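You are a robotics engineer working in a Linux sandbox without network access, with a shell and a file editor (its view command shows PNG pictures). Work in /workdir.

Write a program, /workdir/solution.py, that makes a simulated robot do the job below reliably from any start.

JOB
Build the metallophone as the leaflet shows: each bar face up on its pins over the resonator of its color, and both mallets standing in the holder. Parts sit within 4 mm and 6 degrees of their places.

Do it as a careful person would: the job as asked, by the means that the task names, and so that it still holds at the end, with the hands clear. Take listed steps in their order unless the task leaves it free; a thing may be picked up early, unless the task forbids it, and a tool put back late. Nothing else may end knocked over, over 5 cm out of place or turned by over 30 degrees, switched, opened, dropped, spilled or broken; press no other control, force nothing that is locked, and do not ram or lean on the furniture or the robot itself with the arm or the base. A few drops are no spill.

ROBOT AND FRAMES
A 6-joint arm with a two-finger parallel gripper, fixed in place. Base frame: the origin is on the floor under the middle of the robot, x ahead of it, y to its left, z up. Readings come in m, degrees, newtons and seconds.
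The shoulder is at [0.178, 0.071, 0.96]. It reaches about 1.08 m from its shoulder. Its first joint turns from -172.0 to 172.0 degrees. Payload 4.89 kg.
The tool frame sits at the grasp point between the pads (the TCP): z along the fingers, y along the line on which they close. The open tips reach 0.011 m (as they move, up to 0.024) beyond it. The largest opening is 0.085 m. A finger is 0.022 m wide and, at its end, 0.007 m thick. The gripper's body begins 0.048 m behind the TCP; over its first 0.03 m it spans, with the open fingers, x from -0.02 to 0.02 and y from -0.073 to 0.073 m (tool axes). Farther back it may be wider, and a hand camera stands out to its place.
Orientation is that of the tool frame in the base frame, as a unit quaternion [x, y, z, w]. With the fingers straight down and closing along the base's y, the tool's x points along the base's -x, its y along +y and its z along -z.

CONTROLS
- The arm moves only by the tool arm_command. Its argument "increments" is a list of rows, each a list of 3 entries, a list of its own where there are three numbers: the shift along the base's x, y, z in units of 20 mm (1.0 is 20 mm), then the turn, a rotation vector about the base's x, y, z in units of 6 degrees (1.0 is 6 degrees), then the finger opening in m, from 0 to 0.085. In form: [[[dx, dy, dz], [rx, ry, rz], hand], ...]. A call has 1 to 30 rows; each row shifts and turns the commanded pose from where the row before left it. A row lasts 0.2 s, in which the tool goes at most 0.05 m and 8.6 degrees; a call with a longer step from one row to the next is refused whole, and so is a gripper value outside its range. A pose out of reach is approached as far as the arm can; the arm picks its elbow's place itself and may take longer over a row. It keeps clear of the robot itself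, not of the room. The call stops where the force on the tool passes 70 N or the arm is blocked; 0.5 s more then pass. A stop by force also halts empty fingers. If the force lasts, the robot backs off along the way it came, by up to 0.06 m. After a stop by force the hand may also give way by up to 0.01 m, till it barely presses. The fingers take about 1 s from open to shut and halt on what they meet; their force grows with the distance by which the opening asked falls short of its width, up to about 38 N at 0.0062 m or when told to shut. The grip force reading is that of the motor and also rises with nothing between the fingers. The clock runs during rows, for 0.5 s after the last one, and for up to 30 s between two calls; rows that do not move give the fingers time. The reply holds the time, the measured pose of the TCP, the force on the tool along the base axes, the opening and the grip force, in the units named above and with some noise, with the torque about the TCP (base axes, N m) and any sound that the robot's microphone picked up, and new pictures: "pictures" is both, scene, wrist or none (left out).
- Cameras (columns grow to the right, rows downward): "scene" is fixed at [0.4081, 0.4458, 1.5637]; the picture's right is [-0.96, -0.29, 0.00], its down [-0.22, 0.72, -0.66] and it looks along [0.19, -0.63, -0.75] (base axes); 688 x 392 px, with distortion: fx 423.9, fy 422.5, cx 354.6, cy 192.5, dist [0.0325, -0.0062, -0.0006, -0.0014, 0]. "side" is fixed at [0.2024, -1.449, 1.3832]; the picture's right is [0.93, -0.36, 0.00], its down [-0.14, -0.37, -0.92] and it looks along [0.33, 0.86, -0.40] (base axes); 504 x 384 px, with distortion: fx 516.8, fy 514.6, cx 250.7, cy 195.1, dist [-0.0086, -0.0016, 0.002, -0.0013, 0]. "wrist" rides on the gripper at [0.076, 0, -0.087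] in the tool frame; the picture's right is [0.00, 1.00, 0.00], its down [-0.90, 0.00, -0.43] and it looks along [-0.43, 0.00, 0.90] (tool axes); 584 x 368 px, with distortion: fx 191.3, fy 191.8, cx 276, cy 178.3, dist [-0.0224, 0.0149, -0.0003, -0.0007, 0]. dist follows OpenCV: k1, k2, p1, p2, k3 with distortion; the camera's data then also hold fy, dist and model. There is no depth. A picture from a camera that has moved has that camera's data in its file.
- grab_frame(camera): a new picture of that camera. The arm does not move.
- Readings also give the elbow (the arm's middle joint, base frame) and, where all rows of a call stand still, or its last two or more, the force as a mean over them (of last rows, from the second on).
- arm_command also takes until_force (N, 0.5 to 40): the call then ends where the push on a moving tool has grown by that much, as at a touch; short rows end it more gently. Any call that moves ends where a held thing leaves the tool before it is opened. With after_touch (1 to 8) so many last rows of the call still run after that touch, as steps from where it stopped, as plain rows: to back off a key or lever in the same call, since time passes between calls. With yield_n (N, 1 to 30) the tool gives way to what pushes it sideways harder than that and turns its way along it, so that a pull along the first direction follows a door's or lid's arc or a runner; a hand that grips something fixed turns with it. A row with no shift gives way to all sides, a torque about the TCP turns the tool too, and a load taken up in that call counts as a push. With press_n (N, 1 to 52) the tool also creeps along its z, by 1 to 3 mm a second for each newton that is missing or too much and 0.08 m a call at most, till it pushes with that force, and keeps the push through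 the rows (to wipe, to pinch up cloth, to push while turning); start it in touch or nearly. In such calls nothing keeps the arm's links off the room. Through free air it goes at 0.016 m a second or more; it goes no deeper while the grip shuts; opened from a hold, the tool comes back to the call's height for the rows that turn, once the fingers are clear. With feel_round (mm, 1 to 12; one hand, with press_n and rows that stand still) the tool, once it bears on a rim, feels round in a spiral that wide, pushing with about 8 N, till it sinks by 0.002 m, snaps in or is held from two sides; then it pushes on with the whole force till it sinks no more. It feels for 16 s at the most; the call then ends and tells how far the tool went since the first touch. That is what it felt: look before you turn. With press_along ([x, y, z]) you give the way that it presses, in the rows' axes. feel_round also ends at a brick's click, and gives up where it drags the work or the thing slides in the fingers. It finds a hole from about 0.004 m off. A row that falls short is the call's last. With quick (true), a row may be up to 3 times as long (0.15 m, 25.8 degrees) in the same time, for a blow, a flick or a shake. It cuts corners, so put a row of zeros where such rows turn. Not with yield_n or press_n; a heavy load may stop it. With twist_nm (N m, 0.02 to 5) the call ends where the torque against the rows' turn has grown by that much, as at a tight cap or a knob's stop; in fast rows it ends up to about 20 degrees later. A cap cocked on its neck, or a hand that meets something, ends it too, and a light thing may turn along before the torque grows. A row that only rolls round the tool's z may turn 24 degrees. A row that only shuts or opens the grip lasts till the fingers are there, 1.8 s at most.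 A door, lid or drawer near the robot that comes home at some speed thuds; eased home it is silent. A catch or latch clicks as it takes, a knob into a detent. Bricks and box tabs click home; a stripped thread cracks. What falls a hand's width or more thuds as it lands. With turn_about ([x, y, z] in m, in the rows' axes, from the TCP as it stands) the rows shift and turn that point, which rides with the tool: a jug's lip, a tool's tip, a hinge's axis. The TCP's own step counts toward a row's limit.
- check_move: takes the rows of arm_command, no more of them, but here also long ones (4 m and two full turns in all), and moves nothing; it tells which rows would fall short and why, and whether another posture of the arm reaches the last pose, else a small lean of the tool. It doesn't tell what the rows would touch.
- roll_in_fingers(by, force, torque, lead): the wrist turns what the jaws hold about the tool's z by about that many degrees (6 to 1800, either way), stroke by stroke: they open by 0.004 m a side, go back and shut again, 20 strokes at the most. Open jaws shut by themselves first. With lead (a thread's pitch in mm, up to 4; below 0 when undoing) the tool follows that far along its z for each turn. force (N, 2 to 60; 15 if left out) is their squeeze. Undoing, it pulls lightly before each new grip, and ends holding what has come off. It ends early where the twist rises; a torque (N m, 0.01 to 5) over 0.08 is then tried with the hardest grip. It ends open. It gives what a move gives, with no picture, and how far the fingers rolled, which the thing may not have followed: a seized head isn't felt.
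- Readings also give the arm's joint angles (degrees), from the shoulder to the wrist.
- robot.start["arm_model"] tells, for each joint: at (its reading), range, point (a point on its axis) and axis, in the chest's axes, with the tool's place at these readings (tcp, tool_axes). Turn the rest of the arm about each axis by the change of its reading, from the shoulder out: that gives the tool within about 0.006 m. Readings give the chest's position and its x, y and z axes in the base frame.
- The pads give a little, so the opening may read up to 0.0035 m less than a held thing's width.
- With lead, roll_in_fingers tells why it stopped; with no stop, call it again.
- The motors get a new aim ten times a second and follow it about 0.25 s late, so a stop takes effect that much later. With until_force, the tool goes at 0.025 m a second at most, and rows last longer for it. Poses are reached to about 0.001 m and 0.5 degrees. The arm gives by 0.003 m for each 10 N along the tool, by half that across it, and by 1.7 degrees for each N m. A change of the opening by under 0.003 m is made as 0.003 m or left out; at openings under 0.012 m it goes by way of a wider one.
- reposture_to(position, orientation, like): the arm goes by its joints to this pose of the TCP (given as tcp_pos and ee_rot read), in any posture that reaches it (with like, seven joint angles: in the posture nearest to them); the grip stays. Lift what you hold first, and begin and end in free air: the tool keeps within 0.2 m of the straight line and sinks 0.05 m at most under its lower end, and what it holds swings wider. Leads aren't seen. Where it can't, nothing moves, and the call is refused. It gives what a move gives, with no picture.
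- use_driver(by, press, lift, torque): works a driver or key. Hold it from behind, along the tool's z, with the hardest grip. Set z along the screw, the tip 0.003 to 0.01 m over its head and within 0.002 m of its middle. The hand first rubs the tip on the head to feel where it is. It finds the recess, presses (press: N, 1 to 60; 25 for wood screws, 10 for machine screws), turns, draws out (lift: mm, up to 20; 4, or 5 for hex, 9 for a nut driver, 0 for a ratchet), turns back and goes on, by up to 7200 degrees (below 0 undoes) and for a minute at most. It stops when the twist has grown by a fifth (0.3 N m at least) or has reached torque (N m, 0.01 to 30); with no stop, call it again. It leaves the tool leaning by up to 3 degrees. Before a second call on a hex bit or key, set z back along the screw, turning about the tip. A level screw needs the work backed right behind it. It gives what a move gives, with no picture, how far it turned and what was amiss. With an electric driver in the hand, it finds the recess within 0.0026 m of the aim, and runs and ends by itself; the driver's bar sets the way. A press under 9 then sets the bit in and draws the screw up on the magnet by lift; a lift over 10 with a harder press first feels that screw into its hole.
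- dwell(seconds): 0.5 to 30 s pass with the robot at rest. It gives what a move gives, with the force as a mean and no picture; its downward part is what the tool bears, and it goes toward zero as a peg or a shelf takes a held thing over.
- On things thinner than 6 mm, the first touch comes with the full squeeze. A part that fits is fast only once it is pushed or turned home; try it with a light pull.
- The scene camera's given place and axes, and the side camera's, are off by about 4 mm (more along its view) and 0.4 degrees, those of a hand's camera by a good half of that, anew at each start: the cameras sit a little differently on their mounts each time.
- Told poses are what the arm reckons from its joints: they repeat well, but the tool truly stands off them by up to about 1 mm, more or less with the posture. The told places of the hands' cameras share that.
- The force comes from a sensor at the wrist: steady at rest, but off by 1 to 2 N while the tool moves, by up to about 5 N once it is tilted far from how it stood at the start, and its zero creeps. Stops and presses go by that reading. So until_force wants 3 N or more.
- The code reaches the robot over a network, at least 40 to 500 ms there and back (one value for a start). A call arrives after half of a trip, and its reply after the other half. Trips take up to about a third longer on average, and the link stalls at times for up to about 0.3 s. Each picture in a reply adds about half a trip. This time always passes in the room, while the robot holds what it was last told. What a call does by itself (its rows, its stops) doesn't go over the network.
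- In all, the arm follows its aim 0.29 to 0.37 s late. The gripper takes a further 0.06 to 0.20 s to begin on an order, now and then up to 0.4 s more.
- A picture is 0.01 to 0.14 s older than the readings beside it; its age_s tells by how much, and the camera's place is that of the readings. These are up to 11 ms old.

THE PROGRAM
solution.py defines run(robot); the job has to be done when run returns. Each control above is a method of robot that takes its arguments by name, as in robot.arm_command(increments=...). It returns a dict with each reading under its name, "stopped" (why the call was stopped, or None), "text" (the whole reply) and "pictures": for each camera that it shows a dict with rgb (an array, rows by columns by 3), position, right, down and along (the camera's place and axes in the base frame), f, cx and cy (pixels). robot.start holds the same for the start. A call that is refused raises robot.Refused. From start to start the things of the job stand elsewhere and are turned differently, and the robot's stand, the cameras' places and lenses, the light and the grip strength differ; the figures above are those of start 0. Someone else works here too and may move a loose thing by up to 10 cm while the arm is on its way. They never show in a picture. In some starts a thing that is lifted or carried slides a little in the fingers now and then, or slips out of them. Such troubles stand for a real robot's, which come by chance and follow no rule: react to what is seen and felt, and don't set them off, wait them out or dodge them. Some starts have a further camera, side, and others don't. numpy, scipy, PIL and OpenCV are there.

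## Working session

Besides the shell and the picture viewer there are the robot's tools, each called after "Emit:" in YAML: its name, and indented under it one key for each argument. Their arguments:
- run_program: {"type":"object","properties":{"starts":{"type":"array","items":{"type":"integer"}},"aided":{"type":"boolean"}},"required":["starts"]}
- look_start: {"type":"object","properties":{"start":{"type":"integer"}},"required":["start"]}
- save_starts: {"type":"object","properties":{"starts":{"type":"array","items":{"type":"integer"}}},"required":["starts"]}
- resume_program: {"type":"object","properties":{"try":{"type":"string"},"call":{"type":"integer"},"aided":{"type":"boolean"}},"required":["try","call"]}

Start 0 reads:
time_s: 0.0
tcp_pos: [0.4597, -0.4048, 1.0403]
ee_rot: [0.0, 1.0, 0.0, 0.0]
ft_force: [0.0, 0.0, 0.0]
moment: [0.0, 0.0, 0.0]
gripper_width: 0.0852
grasp_force: 0.1
joint angles: [-59.0, 9.9, 0.0, 94.4, 104.3, 90.0, -58.9]
elbow: [0.1039, -0.0589, 1.379]
chest position: [-0.0, -0.0, 0.9602]
chest axes: [[1.0, 0.0, 0.0], [0.0, 1.0, 0.0], [0.0, 0.0, 1.0]]
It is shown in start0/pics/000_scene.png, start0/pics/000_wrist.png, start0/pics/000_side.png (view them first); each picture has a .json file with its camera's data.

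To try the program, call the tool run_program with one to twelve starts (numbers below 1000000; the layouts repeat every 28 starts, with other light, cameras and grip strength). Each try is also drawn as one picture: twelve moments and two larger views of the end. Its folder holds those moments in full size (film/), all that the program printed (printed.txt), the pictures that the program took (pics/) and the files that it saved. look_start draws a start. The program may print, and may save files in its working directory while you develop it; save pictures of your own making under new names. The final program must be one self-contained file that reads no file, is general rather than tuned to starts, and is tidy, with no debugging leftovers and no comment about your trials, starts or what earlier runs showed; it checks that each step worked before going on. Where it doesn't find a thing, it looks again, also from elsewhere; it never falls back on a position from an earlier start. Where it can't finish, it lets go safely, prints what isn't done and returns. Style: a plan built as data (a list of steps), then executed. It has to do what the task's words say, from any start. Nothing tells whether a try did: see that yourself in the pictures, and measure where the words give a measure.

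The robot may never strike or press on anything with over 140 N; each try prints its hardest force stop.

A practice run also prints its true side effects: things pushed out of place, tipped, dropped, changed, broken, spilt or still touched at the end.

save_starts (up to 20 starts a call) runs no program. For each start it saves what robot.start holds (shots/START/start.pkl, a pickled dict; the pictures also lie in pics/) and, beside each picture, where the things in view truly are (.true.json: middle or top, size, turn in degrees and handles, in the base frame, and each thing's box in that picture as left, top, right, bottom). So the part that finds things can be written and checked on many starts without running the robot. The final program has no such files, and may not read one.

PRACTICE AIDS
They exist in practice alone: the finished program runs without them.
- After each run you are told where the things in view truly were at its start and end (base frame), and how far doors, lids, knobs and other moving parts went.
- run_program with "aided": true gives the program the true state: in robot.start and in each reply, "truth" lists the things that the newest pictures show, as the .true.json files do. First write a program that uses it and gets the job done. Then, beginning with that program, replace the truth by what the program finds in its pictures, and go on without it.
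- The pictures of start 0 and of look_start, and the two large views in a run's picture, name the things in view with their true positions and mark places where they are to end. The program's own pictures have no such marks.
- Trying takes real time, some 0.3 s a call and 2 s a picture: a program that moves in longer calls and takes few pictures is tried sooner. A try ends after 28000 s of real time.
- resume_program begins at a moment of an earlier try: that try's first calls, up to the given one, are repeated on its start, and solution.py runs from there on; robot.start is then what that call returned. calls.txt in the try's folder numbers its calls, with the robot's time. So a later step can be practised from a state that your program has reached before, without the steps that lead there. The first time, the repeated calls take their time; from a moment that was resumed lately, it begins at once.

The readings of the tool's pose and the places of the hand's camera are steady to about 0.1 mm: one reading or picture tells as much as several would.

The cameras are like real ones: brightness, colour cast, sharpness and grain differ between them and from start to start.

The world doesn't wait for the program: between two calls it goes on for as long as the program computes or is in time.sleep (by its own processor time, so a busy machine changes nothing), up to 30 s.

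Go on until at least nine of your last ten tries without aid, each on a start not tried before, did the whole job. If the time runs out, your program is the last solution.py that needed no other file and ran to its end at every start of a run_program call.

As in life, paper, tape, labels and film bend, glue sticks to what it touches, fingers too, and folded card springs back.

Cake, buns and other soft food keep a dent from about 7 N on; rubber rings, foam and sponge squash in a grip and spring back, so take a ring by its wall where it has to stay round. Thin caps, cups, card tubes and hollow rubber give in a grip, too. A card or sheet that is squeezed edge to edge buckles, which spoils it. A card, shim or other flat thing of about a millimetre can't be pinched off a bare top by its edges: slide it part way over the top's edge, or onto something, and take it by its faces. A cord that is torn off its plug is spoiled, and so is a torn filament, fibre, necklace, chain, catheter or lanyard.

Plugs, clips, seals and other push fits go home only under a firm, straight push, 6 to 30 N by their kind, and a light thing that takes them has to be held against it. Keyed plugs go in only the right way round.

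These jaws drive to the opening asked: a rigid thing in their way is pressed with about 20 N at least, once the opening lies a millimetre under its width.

```bash
cd /workdir; ls -laR . | head -50; cat start0/pics/*.json; nproc; free -g; python3 -V
```

```text
.:
total 16
drwxr-xr-x  4 agent agent 4096 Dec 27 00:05 .
drwxr-xr-x 22 root  root  4096 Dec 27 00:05 ..
drwxr-xr-x  2 agent agent 4096 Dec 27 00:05 pics
drwxr-xr-x  3 agent agent 4096 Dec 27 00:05 start0

./pics:
total 8
drwxr-xr-x 2 agent agent 4096 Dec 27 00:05 .
drwxr-xr-x 4 agent agent 4096 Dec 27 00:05 ..

./start0:
total 12
drwxr-xr-x 3 agent agent 4096 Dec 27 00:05 .
drwxr-xr-x 4 agent agent 4096 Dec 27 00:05 ..
drwxr-xr-x 2 agent agent 4096 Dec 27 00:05 pics

./start0/pics:
total 1120
drwxr-xr-x 2 agent agent   4096 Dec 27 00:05 .
drwxr-xr-x 3 agent agent   4096 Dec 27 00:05 ..
-rw-r--r-- 1 agent agent    278 Jan  1  1970 000_scene.json
-rw-r--r-- 1 agent agent 448850 Jan  1  1970 000_scene.png
-rw-r--r-- 1 agent agent    273 Jan  1  1970 000_side.json
-rw-r--r-- 1 agent agent 323480 Jan  1  1970 000_side.png
-rw-r--r-- 1 agent agent    278 Jan  1  1970 000_wrist.json
-rw-r--r-- 1 agent agent 351469 Jan  1  1970 000_wrist.png
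{"position": [0.4081, 0.4458, 1.5637], "right": [-0.956, -0.2932, 0.0], "down": [-0.2195, 0.7155, -0.6633], "along": [0.1945, -0.6341, -0.7484], "f": 423.9, "cx": 354.6, "cy": 192.5, "fy": 422.5, "dist": [0.0325, -0.0062, -0.0006, -0.0014, 0], "model": "radial", "age_s": 0.048}{"position": [0.2024, -1.449, 1.3832], "right": [0.9335, -0.3587, 0.0], "down": [-0.1431, -0.3724, -0.917], "along": [0.3289, 0.856, -0.399], "f": 516.8, "cx": 250.7, "cy": 195.1, "fy": 514.6, "dist": [-0.0086, -0.0016, 0.002, -0.0013, 0], "model": "radial", "age_s": 0.04}{"position": [0.3845, -0.4033, 1.1266], "right": [-0.0004, 1.0, -0.0008], "down": [0.9021, 0.0007, 0.4316], "along": [0.4316, -0.0006, -0.9021], "f": 191.3, "cx": 276.0, "cy": 178.3, "fy": 191.8, "dist": [-0.0224, 0.0149, -0.0003, -0.0007, 0], "model": "radial", "age_s": 0.042}2
               total        used        free      shared  buff/cache   available
Mem:               3           0           3           0           0           3
Swap:              0           0           0
Python 3.13.15
```

View /workdir/start0/pics/000_scene.png

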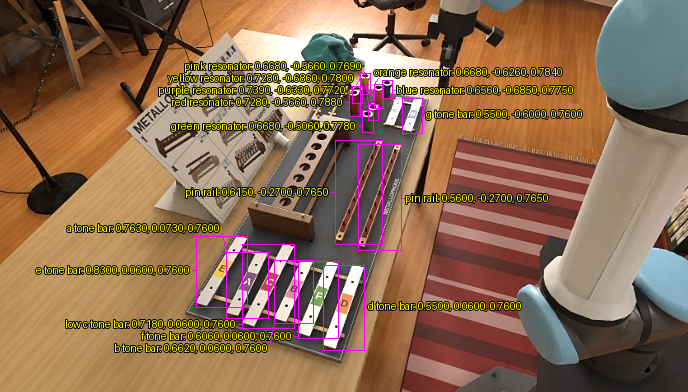

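View /workdir/start0/pics/000_wrist.png

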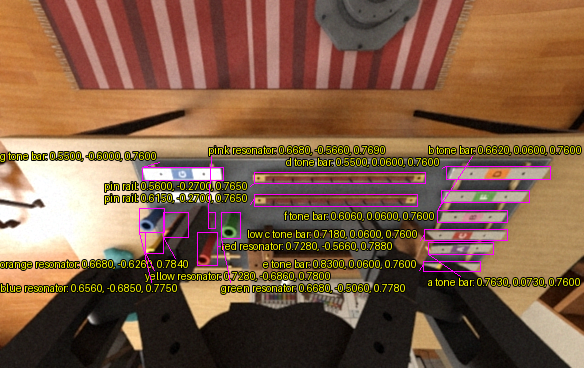

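View /workdir/start0/pics/000_side.png

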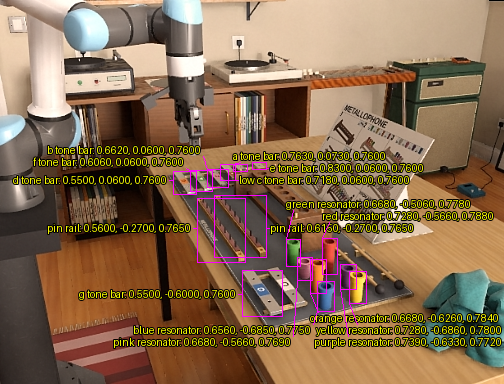

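Emit:
save_starts:
  starts: [0,1,2,3,4,5,6,7,8,9,10,11,12,13]

```text
shots/0: start.pkl, pics/000_scene.true.json, pics/000_wrist.true.json, pics/000_side.true.json
shots/1: start.pkl, pics/000_scene.true.json, pics/000_wrist.true.json, pics/000_side.true.json
shots/2: start.pkl, pics/000_scene.true.json, pics/000_wrist.true.json, pics/000_side.true.json
shots/3: start.pkl, pics/000_scene.true.json, pics/000_wrist.true.json, pics/000_side.true.json
shots/4: start.pkl, pics/000_scene.true.json, pics/000_wrist.true.json, pics/000_side.true.json
shots/5: start.pkl, pics/000_scene.true.json, pics/000_wrist.true.json, pics/000_side.true.json
shots/6: start.pkl, pics/000_scene.true.json, pics/000_wrist.true.json, pics/000_side.true.json
shots/7: start.pkl, pics/000_scene.true.json, pics/000_wrist.true.json, pics/000_side.true.json
shots/8: start.pkl, pics/000_scene.true.json, pics/000_wrist.true.json, pics/000_side.true.json
shots/9: start.pkl, pics/000_scene.true.json, pics/000_wrist.true.json, pics/000_side.true.json
shots/10: start.pkl, pics/000_scene.true.json, pics/000_wrist.true.json, pics/000_side.true.json
shots/11: start.pkl, pics/000_scene.true.json, pics/000_wrist.true.json, pics/000_side.true.json
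shots/12: start.pkl, pics/000_scene.true.json, pics/000_wrist.true.json, pics/000_side.true.json
shots/13: start.pkl, pics/000_scene.true.json, pics/000_wrist.true.json, pics/000_side.true.json
```

Emit:
look_start:
  start: 1

```text
time_s: 0.0
tcp_pos: [0.5295, 0.1835, 1.0475]
ee_rot: [0.001, 1.0, 0.0, -0.001]
ft_force: [0.0, 0.0, 0.0]
moment: [0.0, 0.0, 0.0]
gripper_width: 0.0852
grasp_force: 0.1
joint angles: [6.0, 0.8, 0.0, 103.2, 103.9, 90.0, 6.1]
elbow: [0.065, 0.0079, 1.3849]
chest position: [0.0001, 0.0, 0.9602]
chest axes: [[1.0, -0.0002, 0.0], [0.0002, 1.0, 0.0], [0.0, 0.0, 1.0]]
pictures: runs/002_start1/pics/000_scene.png, runs/002_start1/pics/000_wrist.png, runs/002_start1/pics/000_side.png
```

```bash
cd /workdir; ls -R shots/0; python3 -c "
import json,pickle
for c in ['scene','wrist','side']:
    d=json.load(open(f'shots/0/pics/000_{c}.true.json'))
    print(c, type(d))
    for t in (d if isinstance(d,list) else d.items()): print('  ',t)
s=pickle.load(open('shots/0/start.pkl','rb'))
for k,v in s.items():
    if k!='pictures': print(k,v)
for k,v in s['pictures'].items(): print(k,{a:(b if a!='rgb' else b.shape) for a,b in v.items()})
"
```

```text
shots/0:
pics
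start.pkl

shots/0/pics:
000_scene.json
000_scene.png
000_scene.true.json
000_side.json
000_side.png
000_side.true.json
000_wrist.json
000_wrist.png
000_wrist.true.json
scene <class 'dict'>
   ('time_s', 0.0)
   ('things', [{'name': 'pin rail', 'centre': [0.56, -0.27, 0.765], 'size': [0.364, 0.016, 0.033], 'yaw': -90.0, 'tilt': 0, 'foot_top_z': [0.749, 0.782], 'box': [358, 144, 401, 250]}, {'name': 'pin rail', 'centre': [0.615, -0.27, 0.765], 'size': [0.364, 0.016, 0.033], 'yaw': -90.0, 'tilt': 0, 'foot_top_z': [0.749, 0.782], 'box': [335, 140, 382, 244]}, {'name': 'low c tone bar', 'centre': [0.718, 0.06, 0.76], 'size': [0.199, 0.026, 0.008], 'yaw': -90.0, 'tilt': 0, 'foot_top_z': [0.756, 0.764], 'box': [242, 244, 294, 328]}, {'name': 'red resonator', 'centre': [0.728, -0.566, 0.788], 'size': [0.032, 0.032, 0.079], 'yaw': -90.0, 'tilt': 0, 'foot_top_z': [0.749, 0.828], 'box': [349, 89, 360, 116]}, {'name': 'd tone bar', 'centre': [0.55, 0.06, 0.76], 'size': [0.188, 0.026, 0.008], 'yaw': -90.0, 'tilt': 0, 'foot_top_z': [0.756, 0.764], 'box': [323, 265, 364, 350]}, {'name': 'orange resonator', 'centre': [0.668, -0.626, 0.784], 'size': [0.032, 0.032, 0.07], 'yaw': -90.0, 'tilt': 0, 'foot_top_z': [0.749, 0.819], 'box': [374, 84, 383, 108]}, {'name': 'e tone bar', 'centre': [0.83, 0.06, 0.76], 'size': [0.177, 0.026, 0.008], 'yaw': -90.0, 'tilt': 0, 'foot_top_z': [0.756, 0.764], 'box': [196, 236, 247, 307]}, {'name': 'yellow resonator', 'centre': [0.728, -0.686, 0.78], 'size': [0.032, 0.032, 0.062], 'yaw': -90.0, 'tilt': 0, 'foot_top_z': [0.749, 0.811], 'box': [360, 73, 370, 94]}, {'name': 'f tone bar', 'centre': [0.606, 0.06, 0.76], 'size': [0.172, 0.026, 0.008], 'yaw': -90.0, 'tilt': 0, 'foot_top_z': [0.756, 0.764], 'box': [298, 261, 338, 338]}, {'name': 'green resonator',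 'centre': [0.668, -0.506, 0.778], 'size': [0.032, 0.032, 0.058], 'yaw': -90.0, 'tilt': 0, 'foot_top_z': [0.749, 0.807], 'box': [362, 110, 373, 132]}, {'name': 'g tone bar', 'centre': [0.55, -0.6, 0.76], 'size': [0.163, 0.026, 0.008], 'yaw': -90.0, 'tilt': 0, 'foot_top_z': [0.756, 0.764], 'box': [402, 98, 422, 133]}, {'name': 'blue resonator', 'centre': [0.656, -0.685, 0.775], 'size': [0.032, 0.032, 0.052], 'yaw': -157.0, 'tilt': 0, 'foot_top_z': [0.749, 0.801], 'box': [382, 80, 392, 98]}, {'name': 'a tone bar', 'centre': [0.763, 0.073, 0.76], 'size': [0.153, 0.026, 0.008], 'yaw': -87.0, 'tilt': 0, 'foot_top_z': [0.756, 0.764], 'box': [226, 252, 268, 318]}, {'name': 'purple resonator', 'centre': [0.739, -0.633, 0.772], 'size': [0.032, 0.032, 0.046], 'yaw': -125.0, 'tilt': 0, 'foot_top_z': [0.749, 0.795], 'box': [352, 86, 362, 103]}, {'name': 'b tone bar', 'centre': [0.662, 0.06, 0.76], 'size': [0.145, 0.026, 0.008], 'yaw': -90.0, 'tilt': 0, 'foot_top_z': [0.756, 0.764], 'box': [274, 260, 313, 323]}, {'name': 'pink resonator', 'centre': [0.668, -0.566, 0.769], 'size': [0.032, 0.032, 0.04], 'yaw': -90.0, 'tilt': 0, 'foot_top_z': [0.749, 0.789], 'box': [368, 104, 378, 120]}])
wrist <class 'dict'>
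   ('time_s', 0.0)
   ('things', [{'name': 'pin rail', 'centre': [0.56, -0.27, 0.765], 'size': [0.364, 0.016, 0.033], 'yaw': -90.0, 'tilt': 0, 'foot_top_z': [0.749, 0.782], 'box': [254, 172, 425, 183]}, {'name': 'pin rail', 'centre': [0.615, -0.27, 0.765], 'size': [0.364, 0.016, 0.033], 'yaw': -90.0, 'tilt': 0, 'foot_top_z': [0.749, 0.782], 'box': [254, 194, 417, 206]}, {'name': 'low c tone bar', 'centre': [0.718, 0.06, 0.76], 'size': [0.199, 0.026, 0.008], 'yaw': -90.0, 'tilt': 0, 'foot_top_z': [0.756, 0.764], 'box': [424, 229, 507, 240]}, {'name': 'red resonator', 'centre': [0.728, -0.566, 0.788], 'size': [0.032, 0.032, 0.079], 'yaw': -90.0, 'tilt': 0, 'foot_top_z': [0.749, 0.828], 'box': [197, 232, 217, 265]}, {'name': 'd tone bar', 'centre': [0.55, 0.06, 0.76], 'size': [0.188, 0.026, 0.008], 'yaw': -90.0, 'tilt': 0, 'foot_top_z': [0.756, 0.764], 'box': [446, 166, 550, 179]}, {'name': 'orange resonator', 'centre': [0.668, -0.626, 0.784], 'size': [0.032, 0.032, 0.07], 'yaw': -90.0, 'tilt': 0, 'foot_top_z': [0.749, 0.819], 'box': [163, 212, 188, 237]}, {'name': 'e tone bar', 'centre': [0.83, 0.06, 0.76], 'size': [0.177, 0.026, 0.008], 'yaw': -90.0, 'tilt': 0, 'foot_top_z': [0.756, 0.764], 'box': [423, 261, 480, 271]}, {'name': 'yellow resonator', 'centre': [0.728, -0.686, 0.78], 'size': [0.032, 0.032, 0.062], 'yaw': -90.0, 'tilt': 0, 'foot_top_z': [0.749, 0.811], 'box': [145, 232, 163, 253]}, {'name': 'f tone bar', 'centre': [0.606, 0.06, 0.76], 'size': [0.172, 0.026, 0.008], 'yaw': -90.0, 'tilt': 0, 'foot_top_z': [0.756, 0.764], 'box': [441, 190, 529, 202]}, {'name': 'green resonator', 'centre': [0.668, -0.506, 0.778], 'size': [0.032, 0.032, 0.058], 'yaw': -90.0, 'tilt': 0, 'foot_top_z': [0.749, 0.807], 'box': [221, 212, 240, 238]}, {'name': 'g tone bar', 'centre': [0.55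, -0.6, 0.76], 'size': [0.163, 0.026, 0.008], 'yaw': -90.0, 'tilt': 0, 'foot_top_z': [0.756, 0.764], 'box': [142, 167, 223, 180]}, {'name': 'blue resonator', 'centre': [0.656, -0.685, 0.775], 'size': [0.032, 0.032, 0.052], 'yaw': -157.0, 'tilt': 0, 'foot_top_z': [0.749, 0.801], 'box': [139, 208, 164, 232]}, {'name': 'a tone bar', 'centre': [0.763, 0.073, 0.76], 'size': [0.153, 0.026, 0.008], 'yaw': -87.0, 'tilt': 0, 'foot_top_z': [0.756, 0.764], 'box': [428, 242, 493, 254]}, {'name': 'purple resonator', 'centre': [0.739, -0.633, 0.772], 'size': [0.032, 0.032, 0.046], 'yaw': -125.0, 'tilt': 0, 'foot_top_z': [0.749, 0.795]}, {'name': 'b tone bar', 'centre': [0.662, 0.06, 0.76], 'size': [0.145, 0.026, 0.008], 'yaw': -90.0, 'tilt': 0, 'foot_top_z': [0.756, 0.764], 'box': [437, 210, 507, 222]}, {'name': 'pink resonator', 'centre': [0.668, -0.566, 0.769], 'size': [0.032, 0.032, 0.04], 'yaw': -90.0, 'tilt': 0, 'foot_top_z': [0.749, 0.789], 'box': [208, 212, 215, 228]}])
side <class 'dict'>
   ('time_s', 0.0)
   ('things', [{'name': 'pin rail', 'centre': [0.56, -0.27, 0.765], 'size': [0.364, 0.016, 0.033], 'yaw': -90.0, 'tilt': 0, 'foot_top_z': [0.749, 0.782], 'box': [197, 198, 245, 262]}, {'name': 'pin rail', 'centre': [0.615, -0.27, 0.765], 'size': [0.364, 0.016, 0.033], 'yaw': -90.0, 'tilt': 0, 'foot_top_z': [0.749, 0.782], 'box': [214, 195, 266, 257]}, {'name': 'low c tone bar', 'centre': [0.718, 0.06, 0.76], 'size': [0.199, 0.026, 0.008], 'yaw': -90.0, 'tilt': 0, 'foot_top_z': [0.756, 0.764], 'box': [220, 164, 235, 180]}, {'name': 'red resonator', 'centre': [0.728, -0.566, 0.788], 'size': [0.032, 0.032, 0.079], 'yaw': -90.0, 'tilt': 0, 'foot_top_z': [0.749, 0.828], 'box': [322, 238, 337, 274]}, {'name': 'd tone bar', 'centre': [0.55, 0.06, 0.76], 'size': [0.188, 0.026, 0.008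], 'yaw': -90.0, 'tilt': 0, 'foot_top_z': [0.756, 0.764], 'box': [173, 171, 196, 194]}, {'name': 'orange resonator', 'centre': [0.668, -0.626, 0.784], 'size': [0.032, 0.032, 0.07], 'yaw': -90.0, 'tilt': 0, 'foot_top_z': [0.749, 0.819], 'box': [310, 259, 326, 293]}, {'name': 'e tone bar', 'centre': [0.83, 0.06, 0.76], 'size': [0.177, 0.026, 0.008], 'yaw': -90.0, 'tilt': 0, 'foot_top_z': [0.756, 0.764], 'box': [252, 162, 266, 169]}, {'name': 'yellow resonator', 'centre': [0.728, -0.686, 0.78], 'size': [0.032, 0.032, 0.062], 'yaw': -90.0, 'tilt': 0, 'foot_top_z': [0.749, 0.811], 'box': [349, 271, 366, 303]}, {'name': 'f tone bar', 'centre': [0.606, 0.06, 0.76], 'size': [0.172, 0.026, 0.008], 'yaw': -90.0, 'tilt': 0, 'foot_top_z': [0.756, 0.764], 'box': [190, 170, 212, 191]}, {'name': 'green resonator', 'centre': [0.668, -0.506, 0.778], 'size': [0.032, 0.032, 0.058], 'yaw': -90.0, 'tilt': 0, 'foot_top_z': [0.749, 0.807], 'box': [286, 239, 300, 266]}, {'name': 'g tone bar', 'centre': [0.55, -0.6, 0.76], 'size': [0.163, 0.026, 0.008], 'yaw': -90.0, 'tilt': 0, 'foot_top_z': [0.756, 0.764], 'box': [242, 270, 282, 316]}, {'name': 'blue resonator', 'centre': [0.656, -0.685, 0.775], 'size': [0.032, 0.032, 0.052], 'yaw': -157.0, 'tilt': 0, 'foot_top_z': [0.749, 0.801], 'box': [317, 281, 334, 311]}, {'name': 'a tone bar', 'centre': [0.763, 0.073, 0.76], 'size': [0.153, 0.026, 0.008], 'yaw': -87.0, 'tilt': 0, 'foot_top_z': [0.756, 0.764], 'box': [233, 164, 247, 171]}, {'name': 'purple resonator', 'centre': [0.739, -0.633, 0.772], 'size': [0.032, 0.032, 0.046], 'yaw': -125.0, 'tilt': 0, 'foot_top_z': [0.749, 0.795], 'box': [340, 264, 356, 289]}, {'name': 'b tone bar', 'centre': [0.662, 0.06, 0.76], 'size': [0.145, 0.026, 0.008], 'yaw': -90.0, 'tilt': 0, 'foot_top_z': [0.756, 0.764], 'box':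 [207, 169, 228, 187]}, {'name': 'pink resonator', 'centre': [0.668, -0.566, 0.769], 'size': [0.032, 0.032, 0.04], 'yaw': -90.0, 'tilt': 0, 'foot_top_z': [0.749, 0.789], 'box': [297, 257, 312, 280]}])
stopped None
text time_s: 0.0
tcp_pos: [0.4597, -0.4048, 1.0403]
ee_rot: [0.0, 1.0, 0.0, 0.0]
ft_force: [0.0, 0.0, 0.0]
moment: [0.0, 0.0, 0.0]
gripper_width: 0.0852
grasp_force: 0.1
joint angles: [-59.0, 9.9, 0.0, 94.4, 104.3, 90.0, -58.9]
elbow: [0.1039, -0.0589, 1.379]
chest position: [-0.0, -0.0, 0.9602]
chest axes: [[1.0, 0.0, 0.0], [0.0, 1.0, 0.0], [0.0, 0.0, 1.0]]
time_s 0.0
tcp_pos [0.4597, -0.4048, 1.0403]
ee_rot [0.0, 1.0, 0.0, 0.0]
ft_force [0.0, 0.0, 0.0]
moment [0.0, 0.0, 0.0]
gripper_width 0.0852
grasp_force 0.1
joint angles [-59.0, 9.9, 0.0, 94.4, 104.3, 90.0, -58.9]
elbow [0.1039, -0.0589, 1.379]
chest position [-0.0, -0.0, 0.9602]
chest axes [[1.0, 0.0, 0.0], [0.0, 1.0, 0.0], [0.0, 0.0, 1.0]]
arm_model {'at': [-58.97, 9.87, 0.0, 94.38, 104.3, 90.0, -58.92], 'range': [[-170.0, 170.0], [-95.0, 112.0], [0.0, 0.0], [2.0, 164.0], [-66.0, 273.0], [-170.0, 170.0], [-175.0, 175.0]], 'point': [[0.06, 0.0, 0.0], [0.1782, 0.0711, 0.0], [0.1782, 0.0711, 0.0], [0.1036, -0.0588, 0.4187], [0.2994, -0.3844, 0.3222], [0.4082, -0.3189, 0.3222], [0.4598, -0.4047, 0.2223]], 'axis': [[0.0, 0.0, 1.0], [0.8569, 0.5155, 0.0], [0.0, 0.0, 0.0], [0.8569, 0.5155, 0.0], [-0.8569, -0.5155, 0.0], [-0.5155, 0.8569, -0.0009], [0.0004, -0.0008, -1.0]], 'slides': [False, False, False, False, False, False, False], 'tcp': [0.4599, -0.4048, 0.0803], 'tool_axes': [[-1.0, 0.0007, -0.0004], [0.0007, 1.0, -0.0008], [0.0004, -0.0008, -1.0]]}
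scene {'position': array([0.4081, 0.4458, 1.5637]), 'right': array([-0.956 , -0.2932,  0.    ]), 'down': array([-0.2195,  0.7155, -0.6633]), 'along': array([ 0.1945, -0.6341, -0.7484]), 'f': 423.9, 'cx': 354.6, 'cy': 192.5, 'fy': 422.5, 'dist': array([ 0.0325, -0.0062, -0.0006, -0.0014,  0.    ]), 'model': 'radial', 'age_s': 0.048, 'rgb': (392, 688, 3)}
wrist {'position': array([ 0.3845, -0.4033,  1.1266]), 'right': array([-4.e-04,  1.e+00, -8.e-04]), 'down': array([9.021e-01, 7.000e-04, 4.316e-01]), 'along': array([ 4.316e-01, -6.000e-04, -9.021e-01]), 'f': 191.3, 'cx': 276.0, 'cy': 178.3, 'fy': 191.8, 'dist': array([-0.0224,  0.0149, -0.0003, -0.0007,  0.    ]), 'model': 'radial', 'age_s': 0.042, 'rgb': (368, 584, 3)}
side {'position': array([ 0.2024, -1.449 ,  1.3832]), 'right': array([ 0.9335, -0.3587,  0.    ]), 'down': array([-0.1431, -0.3724, -0.917 ]), 'along': array([ 0.3289,  0.856 , -0.399 ]), 'f': 516.8, 'cx': 250.7, 'cy': 195.1, 'fy': 514.6, 'dist': array([-0.0086, -0.0016,  0.002 , -0.0013,  0.    ]), 'model': 'radial', 'age_s': 0.04, 'rgb': (384, 504, 3)}
```

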